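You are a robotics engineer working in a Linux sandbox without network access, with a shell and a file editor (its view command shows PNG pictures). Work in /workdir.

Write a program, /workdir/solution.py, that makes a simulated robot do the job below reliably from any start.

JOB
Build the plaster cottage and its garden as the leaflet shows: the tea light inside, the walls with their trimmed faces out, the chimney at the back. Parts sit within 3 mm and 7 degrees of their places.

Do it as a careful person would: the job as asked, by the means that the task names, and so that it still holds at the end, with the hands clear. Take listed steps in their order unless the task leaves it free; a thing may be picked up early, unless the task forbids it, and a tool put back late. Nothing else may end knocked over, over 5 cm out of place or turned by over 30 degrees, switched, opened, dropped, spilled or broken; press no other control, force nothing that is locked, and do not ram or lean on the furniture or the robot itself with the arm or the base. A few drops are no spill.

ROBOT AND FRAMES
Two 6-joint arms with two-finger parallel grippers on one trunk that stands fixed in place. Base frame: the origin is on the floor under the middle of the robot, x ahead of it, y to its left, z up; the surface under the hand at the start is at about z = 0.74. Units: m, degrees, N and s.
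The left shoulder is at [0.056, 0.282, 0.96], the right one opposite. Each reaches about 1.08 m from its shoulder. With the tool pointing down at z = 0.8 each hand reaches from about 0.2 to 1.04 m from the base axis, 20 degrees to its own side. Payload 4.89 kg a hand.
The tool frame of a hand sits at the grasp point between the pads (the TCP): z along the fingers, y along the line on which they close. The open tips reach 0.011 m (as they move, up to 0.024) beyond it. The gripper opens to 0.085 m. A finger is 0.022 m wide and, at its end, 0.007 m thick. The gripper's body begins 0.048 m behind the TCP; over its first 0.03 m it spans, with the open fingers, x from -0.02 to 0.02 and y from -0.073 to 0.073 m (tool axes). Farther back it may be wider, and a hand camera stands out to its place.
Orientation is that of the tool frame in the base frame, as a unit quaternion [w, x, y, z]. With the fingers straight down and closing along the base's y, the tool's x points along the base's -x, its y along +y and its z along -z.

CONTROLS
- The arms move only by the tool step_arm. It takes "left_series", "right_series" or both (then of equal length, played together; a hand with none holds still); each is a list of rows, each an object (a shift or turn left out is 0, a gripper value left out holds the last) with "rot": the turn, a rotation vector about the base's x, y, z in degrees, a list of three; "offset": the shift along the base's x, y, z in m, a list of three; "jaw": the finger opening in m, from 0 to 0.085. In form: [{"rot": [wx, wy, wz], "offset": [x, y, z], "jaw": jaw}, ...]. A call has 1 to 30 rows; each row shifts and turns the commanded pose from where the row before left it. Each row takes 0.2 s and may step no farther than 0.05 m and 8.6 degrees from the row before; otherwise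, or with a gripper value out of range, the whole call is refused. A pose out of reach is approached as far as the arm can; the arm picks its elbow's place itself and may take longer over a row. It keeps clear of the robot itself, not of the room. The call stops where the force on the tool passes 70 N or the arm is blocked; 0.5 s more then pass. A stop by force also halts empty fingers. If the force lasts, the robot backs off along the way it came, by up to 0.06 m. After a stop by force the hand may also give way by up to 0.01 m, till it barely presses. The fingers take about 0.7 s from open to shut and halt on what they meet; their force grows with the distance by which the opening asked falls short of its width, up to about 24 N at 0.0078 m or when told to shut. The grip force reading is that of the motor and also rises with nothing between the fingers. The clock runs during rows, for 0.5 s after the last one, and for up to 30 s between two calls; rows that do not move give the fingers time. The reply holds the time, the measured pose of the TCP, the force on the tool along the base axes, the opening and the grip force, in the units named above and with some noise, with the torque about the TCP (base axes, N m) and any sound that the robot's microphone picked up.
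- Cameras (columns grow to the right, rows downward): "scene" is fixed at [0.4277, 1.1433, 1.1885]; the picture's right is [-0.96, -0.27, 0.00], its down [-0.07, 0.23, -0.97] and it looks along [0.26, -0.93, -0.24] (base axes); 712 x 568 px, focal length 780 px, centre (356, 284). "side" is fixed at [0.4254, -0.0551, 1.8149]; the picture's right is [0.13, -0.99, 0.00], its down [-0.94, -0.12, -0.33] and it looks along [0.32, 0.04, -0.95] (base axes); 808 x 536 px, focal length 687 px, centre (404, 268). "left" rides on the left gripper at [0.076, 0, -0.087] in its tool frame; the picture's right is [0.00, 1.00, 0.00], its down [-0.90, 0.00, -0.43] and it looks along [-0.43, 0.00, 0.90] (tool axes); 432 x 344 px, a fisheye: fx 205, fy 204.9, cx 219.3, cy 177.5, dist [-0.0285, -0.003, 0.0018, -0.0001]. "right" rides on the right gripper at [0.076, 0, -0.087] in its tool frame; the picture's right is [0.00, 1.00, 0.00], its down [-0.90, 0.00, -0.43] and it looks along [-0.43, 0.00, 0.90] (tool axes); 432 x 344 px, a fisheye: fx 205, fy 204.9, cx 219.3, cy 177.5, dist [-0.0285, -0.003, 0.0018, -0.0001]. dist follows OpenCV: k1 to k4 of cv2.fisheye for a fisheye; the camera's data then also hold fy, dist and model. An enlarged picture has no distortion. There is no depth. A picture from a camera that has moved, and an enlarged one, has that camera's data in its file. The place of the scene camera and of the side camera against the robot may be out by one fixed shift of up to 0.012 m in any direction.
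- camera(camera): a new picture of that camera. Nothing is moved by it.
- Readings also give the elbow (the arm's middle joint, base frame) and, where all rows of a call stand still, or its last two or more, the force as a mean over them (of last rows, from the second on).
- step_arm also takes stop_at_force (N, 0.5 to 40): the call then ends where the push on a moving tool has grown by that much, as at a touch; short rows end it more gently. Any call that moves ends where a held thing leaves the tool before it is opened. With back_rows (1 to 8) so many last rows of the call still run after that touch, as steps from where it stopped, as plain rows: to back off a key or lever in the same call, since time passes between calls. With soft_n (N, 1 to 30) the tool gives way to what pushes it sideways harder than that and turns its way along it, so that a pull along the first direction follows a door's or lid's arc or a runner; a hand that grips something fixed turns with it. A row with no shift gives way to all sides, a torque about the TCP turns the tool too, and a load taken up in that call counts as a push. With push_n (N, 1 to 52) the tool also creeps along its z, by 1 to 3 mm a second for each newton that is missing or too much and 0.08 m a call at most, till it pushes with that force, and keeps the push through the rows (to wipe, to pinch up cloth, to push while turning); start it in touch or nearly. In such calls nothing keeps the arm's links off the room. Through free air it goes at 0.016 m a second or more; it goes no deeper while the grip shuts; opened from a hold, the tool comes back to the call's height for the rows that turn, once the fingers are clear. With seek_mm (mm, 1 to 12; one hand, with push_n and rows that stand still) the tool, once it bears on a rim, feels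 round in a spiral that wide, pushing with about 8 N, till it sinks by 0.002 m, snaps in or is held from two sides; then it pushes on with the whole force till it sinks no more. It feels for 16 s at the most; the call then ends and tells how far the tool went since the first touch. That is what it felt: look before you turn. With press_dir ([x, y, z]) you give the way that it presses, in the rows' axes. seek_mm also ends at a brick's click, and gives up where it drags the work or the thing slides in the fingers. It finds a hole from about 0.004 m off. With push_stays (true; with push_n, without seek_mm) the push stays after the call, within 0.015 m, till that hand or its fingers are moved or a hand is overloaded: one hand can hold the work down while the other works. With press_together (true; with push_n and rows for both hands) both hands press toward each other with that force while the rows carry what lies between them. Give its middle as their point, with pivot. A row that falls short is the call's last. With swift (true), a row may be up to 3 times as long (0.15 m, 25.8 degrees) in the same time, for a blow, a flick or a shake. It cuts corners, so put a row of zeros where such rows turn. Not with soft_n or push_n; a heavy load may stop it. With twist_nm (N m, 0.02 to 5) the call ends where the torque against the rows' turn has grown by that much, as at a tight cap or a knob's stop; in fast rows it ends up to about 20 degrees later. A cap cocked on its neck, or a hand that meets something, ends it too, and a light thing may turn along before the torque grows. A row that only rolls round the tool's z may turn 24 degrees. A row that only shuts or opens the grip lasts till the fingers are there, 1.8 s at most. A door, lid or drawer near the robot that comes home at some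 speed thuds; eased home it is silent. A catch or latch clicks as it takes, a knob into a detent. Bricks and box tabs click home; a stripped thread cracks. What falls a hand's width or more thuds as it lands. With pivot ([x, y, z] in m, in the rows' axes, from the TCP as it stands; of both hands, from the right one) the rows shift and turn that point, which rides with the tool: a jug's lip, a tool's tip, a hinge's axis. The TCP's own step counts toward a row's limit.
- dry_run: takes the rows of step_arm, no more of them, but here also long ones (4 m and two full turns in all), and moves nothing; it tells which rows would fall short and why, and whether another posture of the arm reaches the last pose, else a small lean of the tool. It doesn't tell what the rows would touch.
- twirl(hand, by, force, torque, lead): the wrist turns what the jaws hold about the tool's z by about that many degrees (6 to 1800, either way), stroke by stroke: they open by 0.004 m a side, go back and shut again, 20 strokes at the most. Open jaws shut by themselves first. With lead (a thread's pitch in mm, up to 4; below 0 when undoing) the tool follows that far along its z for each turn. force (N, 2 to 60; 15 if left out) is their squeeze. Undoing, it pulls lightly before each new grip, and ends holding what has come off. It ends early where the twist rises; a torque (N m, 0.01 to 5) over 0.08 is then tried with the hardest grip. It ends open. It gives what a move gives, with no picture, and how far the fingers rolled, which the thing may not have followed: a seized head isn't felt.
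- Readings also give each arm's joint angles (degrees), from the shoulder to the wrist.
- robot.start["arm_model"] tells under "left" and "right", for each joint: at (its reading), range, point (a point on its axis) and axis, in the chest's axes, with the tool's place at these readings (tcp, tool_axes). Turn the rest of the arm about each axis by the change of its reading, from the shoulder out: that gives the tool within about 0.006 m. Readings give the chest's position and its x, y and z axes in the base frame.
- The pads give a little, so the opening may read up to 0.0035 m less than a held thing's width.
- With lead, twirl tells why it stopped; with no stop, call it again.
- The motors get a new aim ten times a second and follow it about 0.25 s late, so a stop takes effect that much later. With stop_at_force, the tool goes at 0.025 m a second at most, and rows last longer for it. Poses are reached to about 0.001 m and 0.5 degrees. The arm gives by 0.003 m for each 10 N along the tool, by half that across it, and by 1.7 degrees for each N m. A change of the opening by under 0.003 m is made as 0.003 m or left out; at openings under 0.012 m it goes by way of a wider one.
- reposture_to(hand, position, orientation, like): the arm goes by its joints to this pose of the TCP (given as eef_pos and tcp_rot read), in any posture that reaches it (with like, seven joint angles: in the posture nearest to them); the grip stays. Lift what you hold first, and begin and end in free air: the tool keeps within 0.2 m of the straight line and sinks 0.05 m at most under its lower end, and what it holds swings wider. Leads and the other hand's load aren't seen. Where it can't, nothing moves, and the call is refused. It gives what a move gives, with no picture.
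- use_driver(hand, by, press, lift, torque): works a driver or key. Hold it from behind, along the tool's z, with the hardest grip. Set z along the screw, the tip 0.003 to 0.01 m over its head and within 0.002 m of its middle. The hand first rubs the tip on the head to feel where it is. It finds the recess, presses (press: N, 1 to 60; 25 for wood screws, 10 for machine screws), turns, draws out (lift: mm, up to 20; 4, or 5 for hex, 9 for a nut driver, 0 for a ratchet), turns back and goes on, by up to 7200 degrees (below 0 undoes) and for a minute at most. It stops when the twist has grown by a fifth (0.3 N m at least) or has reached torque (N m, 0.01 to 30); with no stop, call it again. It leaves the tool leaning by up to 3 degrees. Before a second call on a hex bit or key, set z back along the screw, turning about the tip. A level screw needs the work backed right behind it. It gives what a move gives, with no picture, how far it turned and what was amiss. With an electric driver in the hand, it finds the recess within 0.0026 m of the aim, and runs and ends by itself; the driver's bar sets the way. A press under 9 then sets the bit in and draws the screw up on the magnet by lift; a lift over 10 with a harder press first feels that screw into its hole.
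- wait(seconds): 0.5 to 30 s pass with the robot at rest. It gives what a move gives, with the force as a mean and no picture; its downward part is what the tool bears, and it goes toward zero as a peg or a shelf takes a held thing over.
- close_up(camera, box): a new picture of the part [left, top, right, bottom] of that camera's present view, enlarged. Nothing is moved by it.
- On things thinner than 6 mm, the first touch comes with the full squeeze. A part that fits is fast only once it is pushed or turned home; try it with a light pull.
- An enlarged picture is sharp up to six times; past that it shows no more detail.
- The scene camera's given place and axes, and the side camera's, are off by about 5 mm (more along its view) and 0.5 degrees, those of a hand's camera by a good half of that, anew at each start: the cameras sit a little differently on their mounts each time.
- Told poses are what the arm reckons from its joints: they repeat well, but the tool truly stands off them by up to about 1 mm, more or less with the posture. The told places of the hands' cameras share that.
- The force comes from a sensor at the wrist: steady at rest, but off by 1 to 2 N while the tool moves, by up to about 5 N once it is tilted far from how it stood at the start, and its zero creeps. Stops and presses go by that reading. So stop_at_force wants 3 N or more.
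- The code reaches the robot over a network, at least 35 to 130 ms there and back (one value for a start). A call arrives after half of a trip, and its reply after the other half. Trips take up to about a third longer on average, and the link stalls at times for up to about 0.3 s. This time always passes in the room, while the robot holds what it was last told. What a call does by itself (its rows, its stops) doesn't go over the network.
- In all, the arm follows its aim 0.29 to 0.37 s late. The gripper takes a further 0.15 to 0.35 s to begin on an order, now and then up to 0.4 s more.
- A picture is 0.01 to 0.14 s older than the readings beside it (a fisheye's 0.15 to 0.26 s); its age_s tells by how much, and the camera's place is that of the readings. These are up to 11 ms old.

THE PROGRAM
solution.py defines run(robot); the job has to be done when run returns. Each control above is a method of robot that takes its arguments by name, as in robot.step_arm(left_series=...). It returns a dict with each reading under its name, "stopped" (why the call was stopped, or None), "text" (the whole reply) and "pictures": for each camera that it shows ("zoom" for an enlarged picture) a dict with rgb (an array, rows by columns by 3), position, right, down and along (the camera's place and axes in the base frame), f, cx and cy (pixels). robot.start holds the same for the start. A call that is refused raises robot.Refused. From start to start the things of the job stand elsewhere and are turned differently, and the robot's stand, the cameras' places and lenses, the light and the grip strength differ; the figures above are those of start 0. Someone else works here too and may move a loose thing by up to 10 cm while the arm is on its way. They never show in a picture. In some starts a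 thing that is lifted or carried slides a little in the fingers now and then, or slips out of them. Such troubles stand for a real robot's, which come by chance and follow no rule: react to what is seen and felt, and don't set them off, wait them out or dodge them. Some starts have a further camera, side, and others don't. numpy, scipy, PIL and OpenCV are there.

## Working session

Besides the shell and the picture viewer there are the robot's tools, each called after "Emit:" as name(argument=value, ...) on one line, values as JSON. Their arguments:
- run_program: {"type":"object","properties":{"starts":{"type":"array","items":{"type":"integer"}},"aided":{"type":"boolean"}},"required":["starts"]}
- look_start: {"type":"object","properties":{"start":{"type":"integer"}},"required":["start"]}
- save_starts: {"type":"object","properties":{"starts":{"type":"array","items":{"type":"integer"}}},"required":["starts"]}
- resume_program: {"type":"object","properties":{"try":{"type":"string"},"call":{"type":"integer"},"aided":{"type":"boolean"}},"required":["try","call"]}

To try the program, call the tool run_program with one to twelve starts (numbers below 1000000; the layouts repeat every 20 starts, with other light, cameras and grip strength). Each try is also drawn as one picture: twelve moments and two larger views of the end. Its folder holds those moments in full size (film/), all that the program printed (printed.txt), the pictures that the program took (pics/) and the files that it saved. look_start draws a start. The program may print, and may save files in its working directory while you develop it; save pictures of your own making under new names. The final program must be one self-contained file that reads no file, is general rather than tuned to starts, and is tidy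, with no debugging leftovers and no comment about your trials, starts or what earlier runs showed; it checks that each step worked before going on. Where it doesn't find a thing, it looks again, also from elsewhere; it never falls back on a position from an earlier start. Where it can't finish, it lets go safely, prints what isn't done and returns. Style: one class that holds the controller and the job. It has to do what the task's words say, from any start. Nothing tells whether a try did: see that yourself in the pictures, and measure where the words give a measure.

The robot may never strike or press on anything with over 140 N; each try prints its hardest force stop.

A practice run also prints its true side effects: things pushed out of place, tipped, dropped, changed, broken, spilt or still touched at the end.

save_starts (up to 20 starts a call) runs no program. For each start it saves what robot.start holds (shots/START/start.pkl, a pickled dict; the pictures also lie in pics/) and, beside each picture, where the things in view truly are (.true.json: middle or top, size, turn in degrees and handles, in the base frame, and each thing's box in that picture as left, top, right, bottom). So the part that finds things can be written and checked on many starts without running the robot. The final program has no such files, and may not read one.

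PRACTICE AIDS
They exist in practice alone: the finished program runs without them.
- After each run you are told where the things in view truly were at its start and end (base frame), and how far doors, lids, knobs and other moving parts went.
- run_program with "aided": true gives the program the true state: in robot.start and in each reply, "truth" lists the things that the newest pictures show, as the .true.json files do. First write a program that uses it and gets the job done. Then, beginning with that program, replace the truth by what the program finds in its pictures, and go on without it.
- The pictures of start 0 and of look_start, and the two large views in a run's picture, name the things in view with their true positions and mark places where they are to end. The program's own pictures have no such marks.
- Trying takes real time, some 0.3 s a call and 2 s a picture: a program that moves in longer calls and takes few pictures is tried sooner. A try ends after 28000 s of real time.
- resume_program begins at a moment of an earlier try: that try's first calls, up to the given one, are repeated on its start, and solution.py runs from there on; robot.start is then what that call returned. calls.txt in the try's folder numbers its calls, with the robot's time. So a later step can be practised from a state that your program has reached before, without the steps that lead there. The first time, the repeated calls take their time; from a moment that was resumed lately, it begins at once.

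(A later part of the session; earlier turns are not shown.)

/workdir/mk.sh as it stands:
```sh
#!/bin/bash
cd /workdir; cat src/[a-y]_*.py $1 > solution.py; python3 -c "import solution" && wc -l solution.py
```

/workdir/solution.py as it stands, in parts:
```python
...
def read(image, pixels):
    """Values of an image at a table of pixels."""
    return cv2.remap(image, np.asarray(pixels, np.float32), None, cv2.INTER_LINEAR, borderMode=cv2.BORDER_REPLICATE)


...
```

```bash
cd /workdir && for d in runs/03[3-9]_*; do echo == $d; head -c 1500 $d/printed.txt; done; cat z_exp.py | head -50
```

```text
== runs/033_start132
9.4>9.9/0 F[-1, 1, 0] t206.4  | 6.0>9.9/24 F[0, 1, 0] t208.1  | 9.3>8.9/0 F[0, 1, 0] t209.8 crash | t: 209.8
left_eef_pos: [0.8361, 0.2435, 0.8188]
left_tcp_rot: [0.074, 0.57, 0.817, -0.048]
left_force: [-0.3, 1.0, -0.1]
left_mean force: [-0.16, 0.94, -0.07]
left_torque: [-0.15, -0.05, 0.03]
left_gripper_width: 0.0089
left_grip_force: 0.1
left_joint angles: [0.2, 48.6, 0.0, 70.6, 123.0, 80.7, -69.4]
left_elbow: [0.3792, 0.4121, 1.2409]
right_eef_pos: [0.3597, -0.3307, 1.05]
right_tcp_rot: [-0.001, 0.001, 1.0, 0.001]
right_force: [0.5, -0.1, 0.1]
right_mean force: [0.32, -0.07, 0.04]
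right_torque: [0.0, 0.08, 0.01]
right_gripper_width: 0.0851
right_grip_force: 0.1
right_joint angles: [-8.9, -29.2, 0.0, 124.9, 95.6, 89.9, -8.7]
right_elbow: [-0.1441, -0.3811, 1.3307]
left joints allow a turn about the tool's z of: [100.0, -240.0]
chest position: [0.0001, -0.0, 0.96]
chest axes: [[1.0, 0.0, 0.0], [0.0, 1.0, 0.0], [0.0, 0.0, 1.0]]
heard: crash
== runs/034_start132
24.5 None 24.1 None 24.2 None 
19.0>19.1/0 t214.0  | 9.4>9.9/4 t215.3  | 6.0>9.9/22 t216.6  | 
19.0>19.5/0 t217.8  | 9.4>9.9/3 t219.1  | 6.0>9.9/22 t220.4  | 
19.0>19.5/0 t221.5  | 9.4>9.9/4 t222.8  | 6.0>9.9/22 t224.1  | 
19.0>19.5/0 t225.6  | 9.4>9.9/4 t226.8  | 6.0>9.9/22 t228.1  | 
19.0>19.5/0 t229.4  | 9.4>9.9/3 t230.7  | 6.0>9.9/22 t232.0  | 
19.0>19.5/0 t233.2  | 9.4>9.9/3 t234.5  | 6.0>9.9/23 t235.6  | 
19.0>19.5/0 t236.9  | 9.4>9.9/4 t238.2  | 6.4>9.9/22 t239.6  | 
19.0>19.5/0 t240.8  | 9.4>9.9/4 t242.1  | 6.4>9.9/23 t243.6  | 
19.0>19.5/0 t244.9  | 9.4>9.9/4 t246.2  | 6.4>9.9/22 t247.5  | 
19.0>19.5/0 t248.7  | 9.4>9.9/4 t249.8  | 6.4>9.9/22 t251.2  | 
19.0>19.5/0 t252.5  | 9.4>9.9/3 t253.8  | 6.4>9.9/22 t255.0  | 
19.0>19.5/0 t256.3  | 9.4>9.9/3 t257.6  | 6.4>9.9/22 t258.7  | 
19.0>19.5/0 t260.0  | 13.2>13.5/0 t261.1  | 10.0>10.6/0 t262.6  | 6.8>9.9/23 t264.1  | 
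19.0>19.5/0 t265.8  | 13.2>13.2/0 t266.9  | 10.0>10.6/0 t268.5  | 6.8>9.9/23 t270.0  | 
19.0>19.5/0 t271.2  | 13.2>13.2/0 t272.3  | 10.0>10.6/0 t273.8  | 6.8>9.9/24 t275.5  | 
19.0>19.5/0 t276.8  | 13.2>13.2/0 t278.0  | 10.0>10.6/0 t279.6  | 6.8>9.9/23 t281.1  | 
19.0>19.1/0 t282.4  | 13.2>13.2/0 t283.6  | 10.0>10.6/0 t285.2  | 6.8>9.9/24 t287.0  | 
19.0>19.5/0 t288.3  | 13.2>13.2/0 t289.6  | 10.0>10.6/0 t291.1  | 6.8>9.9/23 t292.6  | 
19.0>19.5/0 t293.9  | 9.4>9.9/4 t295.1  | 6.0>9.9/22 t296.4  | 9.3>9.9/2 t297.9  | 
19.0>18.8/0 t299.2  | 9.4>9.9/0 t300.3  | 6.0>9.9/21 t301.8  | 9.3>9.9/3 t303.3  | 
19.0>== runs/035_start139
(7.4, 4.0): 2,31  0,31  1,30  0,30  0,30  0,18  
(7.4, 4.4): 0,36  1,18  0,36  1,19  0,34  0,18  
(7.0, 4.0): 6,34  1,21  6,34  1,18  6,33  1,18  
(7.0,): 5  3  2  31  42  HEARD 18.0 crash
== runs/036_start139
17>16.8/0(0.9) 7.4>8.0/2(1.3) w>8.0/0(1.1) 4.0>8.0/31(1.3) w>8.0/31(1.0) w>8.0/30(1.0) 
17>16.8/0(1.4) 7.4>8.0/0(1.3) w>8.0/1(1.0) 4.0>8.0/18(2.0) w>8.0/18(1.0) w>8.0/18(1.1) 
17>17.3/0(1.3) 7.4>8.5/0(1.5) w>8.5/0(1.0) 4.0>8.0/36(1.7) w>8.0/35(1.1) w>8.0/36(1.0) 
17>16.8/0(1.3) 7.4>8.0/1(1.3) w>8.0/1(1.1) 4.0>8.0/31(1.3) w>8.0/31(1.0) w>8.0/31(1.1) 
17>16.8/0(1.3) 4.0>8.0/36(1.3) w>8.0/36(1.0) 
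17>16.8/0(1.3) 4.0>8.0/37(1.3) w>8.0/37(1.1) 
17>16.8/0(1.3) 4.0>8.0/36(1.3) w>8.0/36(1.0) 
17>16.8/0(1.1) 4.0>8.0/36(1.3) w>8.0/37(1.1) 
17>16.8/0(1.3) 5.5>8.0/31(1.3) w>8.0/31(1.0) 
17>16.8/0(1.3) 5.5>8.0/33(1.6) w>8.0/33(1.0) 
17>16.8/0(1.3) 5.5>8.0/34(1.4) w>8.0/34(1.1) 
17>16.8/0(1.3) 5.5>8.0/34(1.3) w>8.0/34(1.0) 
17>16.8/0(1.3) 6.3>8.0/34(1.5) w>8.0/33(1.1) 
17>16.8/0(1.5) 6.3>8.0/34(1.5) w>8.0/33(1.0) 
17>16.8/0(1.3) 6.3>8.0/33(1.5) w>8.0/34(1.1) 
17>16.8/0(1.3) 6.3>8.0/30(1.3) w>8.0/31(1.1) 
17>16.8/0(1.2) 11.5>12.0/0(1.2) 8.4>8.0/1(1.5) 5.3>8.0/18(2.0) w>8.0/18(1.0) 
17>17.3/0(1.3) 11.5>11.3/0(1.1) 8.4>8.5/0(1.6) 5.3>8.0/32(1.6) w>8.0/33(1.1) 
17>16.8/0(1.3) 11.5>12.0/0(1.3) 8.4>8.0/1(1.6) 5.3>8.0/18(1.5) w>8.0/18(1.0) 
17>17.3/0(1.3) 11.5>11.3/0(1.3) 8.4>8.7/0(1.6) 5.3>8.0/33(1.6) w>8.0/33(1.0) 
17>16.8/0(1.4) 12.5>12.9/0(1.3) 6.3>8.0/33(1.5) w>8.0/33(1.0) 
17>16.8/0(1.3) 12.5>12.9/0(1.1) 6.3>8.0/34(1.5) w>8.0/33(1.1) 
17>16.8/0(1.3) 12.5>12.9/0(1.3) 6.3>8.0/33(1.5) w>8.0/33(1.1) 
17>16.8/0(1.3) 12.5>12.9/0(1.3) 6.3>8.0/33(1.3) w>8.0/33(1.0) 
== runs/037_start139
(7.7, 4.6): 2,30  0,31  1,30  0,30  0,19  8.5/0,34  1,18  8.5/0,35  
(7.7, 3.5): 1,22  0,36  1,23  0,20  0,20  0,35  HEARD 3.5 crash
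== runs/038_start137
(7.4, 4.0): 3,19*  8.4/0,29*  0,25  0,28  0,25  0,28  0,25  0,30  
(7.4, [4.0, 4.0, 4.0, 4.0]): 0,20  0,28  0,28  0,25  0,28  0,18  8.4/0,28  1,27  
(7.4, [7, 6.5, 6, 5.5, 5, 4.5, 4]): 0,18  8.4/0,27  0,18  8.4/0,26  0,25  0,27  0,18  8.4/0,27  
([15, 13, 12, 11, 10, 9, 8.5, 8, 7.5, 7, 6.5, 6, 5.5, 5, 4.5, 4],): 27  27  27  27  4  26  27  19  
([7.4, 7.4, 7.4, 7.4, 4.0, 4.0, 4.0],): 30  18  28  25  28  18  28  18  
(7.4, 6.2): 8.4/0,27  0,25  0,27  0,25  0,27  0,24  0,27  1,25  
(9.2, 6.1): 9.9/0,28  9.9/0,27  9.9/0,27  9.9/0,27  9.9/0,28  9.9/0,27  9.9/0,26  9.9/0,27  
(7.4, 3.2): 0,25  0,18  8.4/0,29  0,26  0,30  0,19*  8.4/0,30  0,25  
(7.4, 2.5): 0,30  0,21*  0,30  0,18*  8.4/0,30*  0,19*  8.4/0,20  8.4/0,30  
(7.4, 1.5): 0,36  0,36  1,36  1,36  1,35  1,36  1,35  1,36  
(6.0,): 28  27  27  27  28  27  27  28  
(4.0,): 29  30  29  29  30  29  29*  30  
== runs/039_start132
(9.8, 6.6): 0,24  3,22  3,22  4,22  3,22  3,22  3,22  3,22  3,22  4,22  
(10.5, 7.3): 10.6/0,23  10.6/0,23  10.6/0,23  10.6/0,23  10.6/0,23  10.6/0,22  10.6/0,23  10.6/0,23  10.6/0,23  10.6/0,23  
(11, 7.5): 11.2/0,23  11.2/0,22  11.2/0,24  11.2/0,22  11.2/0,23  11.2/0,23  11.2/0,23  11.2/0,22  11.2/0,23  11.2/0,23  
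(7.5,): 24  23  24  24  24  24  24  24  24  24  
(8.2,): 23  23  23  23  22  23  22  23  23  22  
(7,): 24  24  24  24  23  24  24  24  24  23  
(6,): 24  24  24  24  24  24  24  24  24  24  
(9.4, 6): 4,23  4,22  4,22  4,22  4,23  4,22  3,23  3,22  3,22  4,14  
(9.2,): 2  1  0  0  6  1  0  0  0  6  
(9.0,): 1  0  6  2  0  7  2  0  7  1  
(8.8,): 7  22  4  22  3  21  4  22  3  22  
(8.6,): 23  23  23  23  24  23  23  22  23  23  


import pickle,traceback,time
np.set_printoptions(precision=1,suppress=True,linewidth=200)
NAMES={'garden base':'base','panel rack':'rack','door gable':'door gable','heart gable':'heart gable','window wall':'wall','picket fence':'fence','cottage roof':'roof','chimney':'chimney','battery tea light':'light','garden tree':'tree','toadstool':'toadstool','pond frog':'frog','leaflet':'leaflet'}
LOG=open('log.txt','w',buffering=1)
def log(*a): print(*a,file=LOG)
def desc(T): return np.r_[T[:3,3]*1000,np.cross(UP,T[:3,2])[:2]/DEG,heading(T)/DEG]
def delta(A,B): return np.r_[(B-A)[:3,3]*1000,turn_between(A,B)/DEG]
class Spy:
    def __init__(s,r): s.r=r; s.start=r.start; s.Refused=r.Refused; s.truth=r.start.get('truth'); s.pic=None; s.calls=0; s.stop=None
    def __getattr__(s,k):
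        def f(**a):
            o=getattr(s.r,k)(**a); s.calls+=1
            if o.get('pictures'): s.pic=list(o['pictures'].values())[0]
            if o.get('truth') is not None: s.truth=o['truth']
            if o.get('stopped') and 'as was asked' not in o['stopped'] and 'it sank' not in o['stopped']: log('   STOP',s.calls,o['stopped'][:400]); s.stop=1
            if o.get('heard'): log('   SOUND',s.calls,o['heard'])
            return o
        return f
_judge=judge
def judge(view,kind,frame,shift,turn,blockers):
    f=_judge(view,kind,frame,shift,turn,blockers); view.last=f; return f
class Saver(CottageBuilder):
    n=0
    def L(s,*a): log(f"{s.readings['t']:.0f}s c{s.robot.calls} {s.hand.name[0] if s.hand else ''}",*a)
    def err(s,kind,T):
        c=carry(T,SHAPES[kind].middle); ts=[t for t in s.robot.truth or [] if NAMES.get(t['name'])==kind]
        if not ts or kind=='leaflet': return ''
        t=min(ts,key=lambda t:length(c-t['centre']))
        return f"err {(c-t['centre'])*1000} yaw {wrap(heading(T)-t['yaw']*DEG,period(kind) or 1e-9)/DEG:.1f} tilt {t['tilt']}"
    def picture(self,points=None):
        v=super().picture(points); v.n=self.n
        p=dict(self.robot.pic); p.update(truth=self.robot.truth,tool=v.tool,jaw=self.gap(),hand=self.hand.name,balance=self.hand.balance,mount=self.hand.mount,
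            things=[(t.kind,t.pose,t.place) for t in self.things if not t.lost],table=TABLE,held=(self.load.part.kind,self.load.held) if self.load else None,t=self.readings['t'])
        p['rgb']=cv2.imencode('.png',np.ascontiguousarray(p['rgb']))[1]
        pickle.dump(p,open('v%03d.pkl'%self.n,'wb')); self.n+=1
        return v
    def calibrate(s,thing):
        v=super().calibrate(thing); s.L('calibrated',delta(np.eye(4),s.hand.mount),'z %.4f'%thing.pose[2,3],s.err(thing.kind,thing.pose)); return v
    def sighting(s,view,thing):
        f=super().sighting(view,thing)
        if f and f.merit>.2: s.L(f'v{view.n} sighting',thing.kind,'%.2f'%f.merit,s.err(thing.kind,f.pose))
        return f
    def confirm(s,view,thing,*a):
        b=thing.pose; r=super().confirm(view,thing,*a); f=view.last
        s.L(f'v{view.n} confirm',thing.kind,f'merit {f.merit:.2f} share {f.share:.2f} n {f.count} d',delta(b,f.pose)[[0,1,5]],s.err(thing.kind,f.pose)); return r
    def plan(s,name):
        p,m=super().plan(name); s.L('== PLAN',name,m.hand,'relay' if not m.spot.place else '',f'cost {m.cost:.1f}',desc(m.grip.tool),'at',desc(p.pose)[[0,1,5]]); return p,m
    def line_up(s,goal,point):
```

```bash
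cd /workdir && ./mk.sh && awk '{n=length($0); if(n>120) a++; if(n>130) b++; if (n>140) c++} END{print a,b,c}' solution.py; python3 -m black --version; python3 -m pycodestyle --version; python3 -m pylint --version; python3 --version; python3 - <<'E'
import ast,re,collections
src=open('solution.py').read(); t=ast.parse(src)
names=collections.Counter(re.findall(r'[A-Za-z_]\w*',src))
defs=[]
for n in ast.walk(t):
    if isinstance(n,ast.FunctionDef): defs.append(n.name); 
    if isinstance(n,ast.Name) and isinstance(n.ctx,ast.Store): defs.append(n.id)
    if isinstance(n,ast.keyword) and n.arg: defs.append(n.arg)
print(sorted({d for d in defs if names[d]<2}))
for n in ast.walk(t):
    if isinstance(n,ast.FunctionDef):
        loads={m.id for m in ast.walk(n) if isinstance(m,ast.Name) and isinstance(m.ctx,ast.Load)}
        st={m.id for m in ast.walk(n) if isinstance(m,ast.Name) and isinstance(m.ctx,ast.Store)}|{a.arg for a in n.args.args}
        u=st-loads-{'_','self'}
        if u: print(n.name,u)
E
```

```text
1847 solution.py
74 21 5
Python 3.13.15
['PAD_HALF', '__init__', 'borderMode', 'default', 'iterations', 'press_dir', 'push_n', 'run', 'seek_mm', 'sigmaY', 'stop_at_force']
python3.13: No module named black
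python3.13: No module named pycodestyle
python3.13: No module named pylint
```

```bash
cd /workdir && grep -n '.\{121,\}' src/*.py | sed 's/^src\///' | cut -c1-200
```

```text
b_models.py:49:    around = post([(x, y) for x in np.linspace(-108, 108, 13) for y in np.linspace(-93, 93, 11) if abs(x) > 100 or abs(y) > 85], [PLATE])
b_models.py:50:    drawn = [edge for size, x, y in RACK_SLOTS for edge in ring_edges(post(oblong(x, y, *SLOT_SIZES[size]), [PLATE]), UP)]
b_models.py:56:    """Marks for a cream panel whose coloured figures are on its trimmed face; its back shows none of them, nor the absent."""
b_models.py:77:    painted = panel_paint(list(product((-29, -15, 0, 15, 29), (13, 51))), [("blue", list(product((-21, -16, 16, 21), (27, 33, 39))))])
b_models.py:78:    return make_shape([box((-34, 34), (-5, 5), (8, 56)), box((-18, 18), (-5, 5), (0.3, 8))], 1.5, painted=painted, drawn=drawn)
b_models.py:82:    pickets = [slab([(x - 4.5, 8), (x + 4.5, 8), (x + 4.5, 34), (x, 39), (x - 4.5, 34)], (-4, 4)) for x in range(-26, 27, 13)]
b_models.py:129:    lawns = [(x + dx, z + dz) for x, z in ((-148, 215), (-52, 198), (52, 204), (154, 204), (-147, 113), (53, 113), (153, 113),
b_models.py:130:                                           (-147, 23), (-20, 28), (125, 22)) for dx, dz in ((-22, 10), (0, 0), (22, 10))]
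b_models.py:132:    figures = (("pale green", lawns), ("not pale green", paper), ("red", [(115, 60), (135, 60), (-20, 60), (-142, 148)]))
b_models.py:159:    outlines = [(7.5, [(inner + 7, tip - 6), (inner + 11, tip - 6), (inner + 13.5, tip - 13), (inner + 14, tip - 37), (inner + 7, tip - 37)]),
b_models.py:160:                (14, [(inner + 2, tip - 37.5), (inner + 15, tip - 35), (inner + 31, tip - 49), (inner + 31, tip - 57), (inner + 2, tip - 57)]),
b_models.py:162:                (12, [(inner + 31, tip - 49), knuckle, (knuckle[0] - 8, knuckle[1] - 8), (30, -88), (inner + 20, tip - 52)])]
b_models.py:179:        skin += [piece, sample_edges(hull_edges(piece), spacing)[:, :3], sample_faces(piece, int(ConvexHull(piece).area / spacing ** 2 / 2))[:, :3]]
c_vision.py:7:        "red": (-22, 19, 0.42), "rust": (-22, 31, 0.35), "amber": (22, 58, 0.28), "wood": (18, 66, 0.13), "cream": (25, 84, 0.13),
c_vision.py:48:    return np.concatenate([unit(flat) * np.sin(angles)[..., None], np.cos(angles)[..., None]], -1) @ view.camera[:3, :3].T
c_vision.py:115:    """For each colour of a shape's marks and each pose: how many of its spots lie on that colour, and how many are seen."""
c_vision.py:124:            tally.append([(read(colour_mask(view, colour), project(view, points)) * seen).sum(axis=1), seen.sum(axis=1)])
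c_vision.py:167:    ways = [np.broadcast_to(axis, points.shape) for axis in axes] + [np.cross(axis, points - pivot[:3, 3]) for axis in axes]
c_vision.py:168:    return np.stack([((project(view, points + 1e-5 * way) - pixels) * normals).sum(axis=1) / 1e-5 for way in ways], axis=1)
c_vision.py:211:        offsets, strengths = np.concatenate([edge_peaks(view, pixels, normals, reach) for view, _, pixels, normals in edges], axis=1)
c_vision.py:212:        step, width = best_guess(offsets, strengths, moves, spans[free] * scope) if scope else (np.zeros(free.sum()), 1.0)
c_vision.py:216:            step = np.linalg.solve((moves.T * weights) @ moves + prior, (moves.T * weights) @ target - prior @ change[free])
c_vision.py:246:        return np.arctan2(x * np.cos(turn) + z * np.sin(turn) + dx - eye[0], z * np.cos(turn) - x * np.sin(turn) + dz - eye[2]) * view.focal[0]
c_vision.py:254:    strip = eye + (np.interp(line, known, length(corners - eye))[:, None] * ways)[:, None] + box([0], np.linspace(-2.2, 2.2, 11), [0]) * MM
c_vision.py:262:    strays = np.maximum(passed[np.searchsorted(places, at[:, 1:] - 3)] - passed[np.searchsorted(places, at[:, :-1] + 3)], 0)
c_vision.py:270:        change = change + np.linalg.solve((moves.T * weights) @ moves + prior, (moves.T * weights) @ target - prior @ change)
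c_vision.py:286:            sightings.append((view, carry(invert(seen.pose), points), pixels + normals * target[:, None], normals, weights))
c_vision.py:288:        known = np.r_[mount[:3, 3], turn_between(np.eye(4), mount), 0, 0, frame[2, 3] - table, np.cross(UP, frame[:3, 2])[:2], 0]
c_vision.py:294:            moves = np.c_[-motion(view, points, pixels, normals, view.camera), motion(view, points, pixels, normals, pose(frame[:3, 3]))]
d_find.py:17:         "tree": ((93,), (0, 25, 70, 115)), "toadstool": ((76,), (0, 25, 50, 105, 180)), "frog": ((), (0, 25, -25, 180))}
d_find.py:51:    """Adds to a fit its merit, from 0 to 1 for edges and colours together, and the part of the shape that is in plain sight.
d_find.py:78:    marks = {name: rows[~hidden(UP / 2, rows[:, :3], riders)] for name, rows in shape.marks.items() if kind != "roof" or name == colour}
d_find.py:144:    """Distinct poses round the centre, of any tilt, at which a part would give edges and colours like those in the view."""
d_find.py:148:    maps = [edge_map(view, k * np.pi / DIRECTIONS) for k in range(DIRECTIONS)] + [colour_mask(view, colour) for colour in shape.marks]
d_find.py:150:    windows = np.lib.stride_tricks.sliding_window_view(np.float32(maps) * free, (span, span), axis=(1, 2))[..., ::2, ::2]
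d_find.py:175:        if len(chosen) < count and all(length(corners - carry(other, shape.corners)).mean() > shape.radius / 5 for other in chosen):
d_find.py:186:        frame = fit(views, shape, frame, [2 * MM, 2 * MM, 14 * MM, 0, 0, 0], blockers, pose(middle, np.cross(UP, ray))).pose
d_find.py:195:    """A fitted pose with its x made level where the part's symmetry allows, and plumb on a known level where it nearly is."""
d_find.py:202:    return upright(*middle[:2], level if abs(level - frame[2, 3]) < 3 * MM else frame[2, 3], heading(frame)) @ pose(-SHAPES[kind].middle * (X + Y))
e_arm.py:92:    return min(clearance(points.reshape(-1, 3), obstacles, limit), clearance(links, obstacles, limit + LINK_RADIUS) - LINK_RADIUS)
e_arm.py:98:    return shifted(tool, target - carry(tool, CAMERA_PLACE + distance * np.array([-np.sin(off_axis), 0, np.cos(off_axis)])))
f_plan.py:21:# Further ways to take a part that has fallen over: the height of the point on it, the line on which the pads close, the width.
f_plan.py:32:# the hand may feel round for it (mm), and how many plain touches come first, since a spiral can twist a panel in the grip.
f_plan.py:60:            if too_low < 0.4 * depth and clearance(carry(shifted(tool, UP), gripper(opening).skin), own, 0.01) > LEAST_ROOM:
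f_plan.py:70:    for (height, axis, width), sign, lean, depth in product(LOW_GRIPS[kind] * int(tilt_of(frame) > STANDING), (1, -1), LEANS, LOW_DEPTHS):
f_plan.py:72:        point = upright(*carry(frame, UP * height * MM), np.arctan2(-across[0], across[1])) @ pose(turn=X * np.arcsin(across[2]))
f_plan.py:87:        room = room_for(hand, tool, np.vstack([gripper(grip.width).skin, gripper(grip.opening).skin]), scene.obstacles, 0.015)
f_plan.py:95:    grips = [grip for grip in grips if abs((start @ grip.tool)[2, 1]) < np.sin(MOST_CANT) and not (grip.canted and spots[0].place)]
h_robot.py:9:TILES = [(0.93, -0.28), (0.93, -0.5), (0.93, -0.72), (0.67, -0.72), (0.67, -0.5), (0.67, -0.28), (0.67, -0.05), (0.93, -0.05),
h_robot.py:21:NUDGES = MM * np.array([(0, 0), (2, 0), (-2, 0), (0, 1.3), (0, -1.3), (1.2, 0.7), (-1.2, -0.7), (1.2, -0.7), (-1.2, 0.7),
h_robot.py:39:                                      mount=np.eye(4), balance=colour_balance(lens, TABLE, TABLE_TINT), calibrated=False)
h_robot.py:53:        thing = Record(kind=kind, shape=SHAPES[kind], pose=None, support=support, place=None, lost=True, hunted=False, obstacles=[])
h_robot.py:86:            standing = [thing for thing in standing if thing is not self.load.part and thing.support is not self.load.part]
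h_robot.py:106:        rows = [{"offset": (end - start)[:3, 3].tolist(), "rot": (turn_between(start, end) / DEG).tolist(), "jaw": self.hand.opening}
h_robot.py:110:            self.readings = self.robot.step_arm(**{self.hand.name + "_series": rows[first:first + ROWS_A_CALL]}, **options)
h_robot.py:162:        return np.vstack([gripper(self.load.grip.width).skin, carry(self.load.held, np.vstack([shape.corners, shape.points]))])
h_robot.py:171:        skin, obstacles = self.cargo() if self.load else np.vstack([self.cargo(), gripper(WIDEST).skin]), self.obstacles()
h_robot.py:179:        """The pose, or one a little to its side from which the load passes its neighbours better on the way up or down."""
h_robot.py:204:            if posture(name, tools).spare.min() > LEAST_SPARE / 2 and room_for(name, tools, skin, obstacles) >= wanted * share:
i_look.py:80:        if sum(fit([view], thing.shape, frame, [MM, MM, 0, 0, 0, DEG / 3], self.blockers(thing)).share > 0.6 for view in views) < 3:
i_look.py:97:        results = search(view, thing.kind, TABLE, self.blockers(), riders, lambda point: self.unexplained(view, point, thing))
i_look.py:100:            if thing is self.rack and thing.pose is not None and length(turn_between(thing.pose, found.pose)) > np.pi / 2:
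i_look.py:106:        lost, point = [thing for thing in things if thing.lost], np.array([point[0], max(point[1], self.wall + 0.13), TABLE])
i_look.py:117:            if found and found.merit > SURE and (thing is self.leaflet or length(found.pose[:3, 3] - point) < 1.2 * TILE_RADIUS):
i_look.py:124:        """Searches the table tile by tile, from where the things were last seen; each unsure sign gets a look of its own."""
i_look.py:135:        """The best fit of a lost part, however it may lie, to views of a point from three sides; None if it can't be seen."""
i_look.py:151:        """Looks ever farther from where a part was last seen; a doubtful find counts only when the whole table has no better."""
i_look.py:207:        there = found.share > least and length(found.change[:2]) < 1.6 * shift and (found.merit > LIKELY or least < SURE)
j_job.py:18:        slots += [(self.base, x, y) for kind, x, y, _, _ in PLACES.values() if kind.endswith("gable") and part.kind.endswith("gable")]
j_job.py:20:        spots = [make_spot(support, upright(x * MM, y * MM, FLOOR * MM, yaw), "panel") for support, x, y in slots for yaw in (0, np.pi)]
j_job.py:21:        return [spot for spot in spots if all(length(other - (spot.support.pose @ spot.seat)[:3, 3]) > 0.02 for other in others)]
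j_job.py:26:        grid = box(np.arange(self.table.front + radius + 0.01, 0.96, 0.025), np.arange(-0.55, 0.25, 0.025), [TABLE + 5 * MM])
j_job.py:122:        return next((height for height in heights if clearance(points + UP * height, obstacles, 0.01) < 3.5 * MM), move.spot.entry)
j_job.py:200:        A seat that guides its part can only leave it too high, which shows from aside; the frog has to be centred by eye.
```

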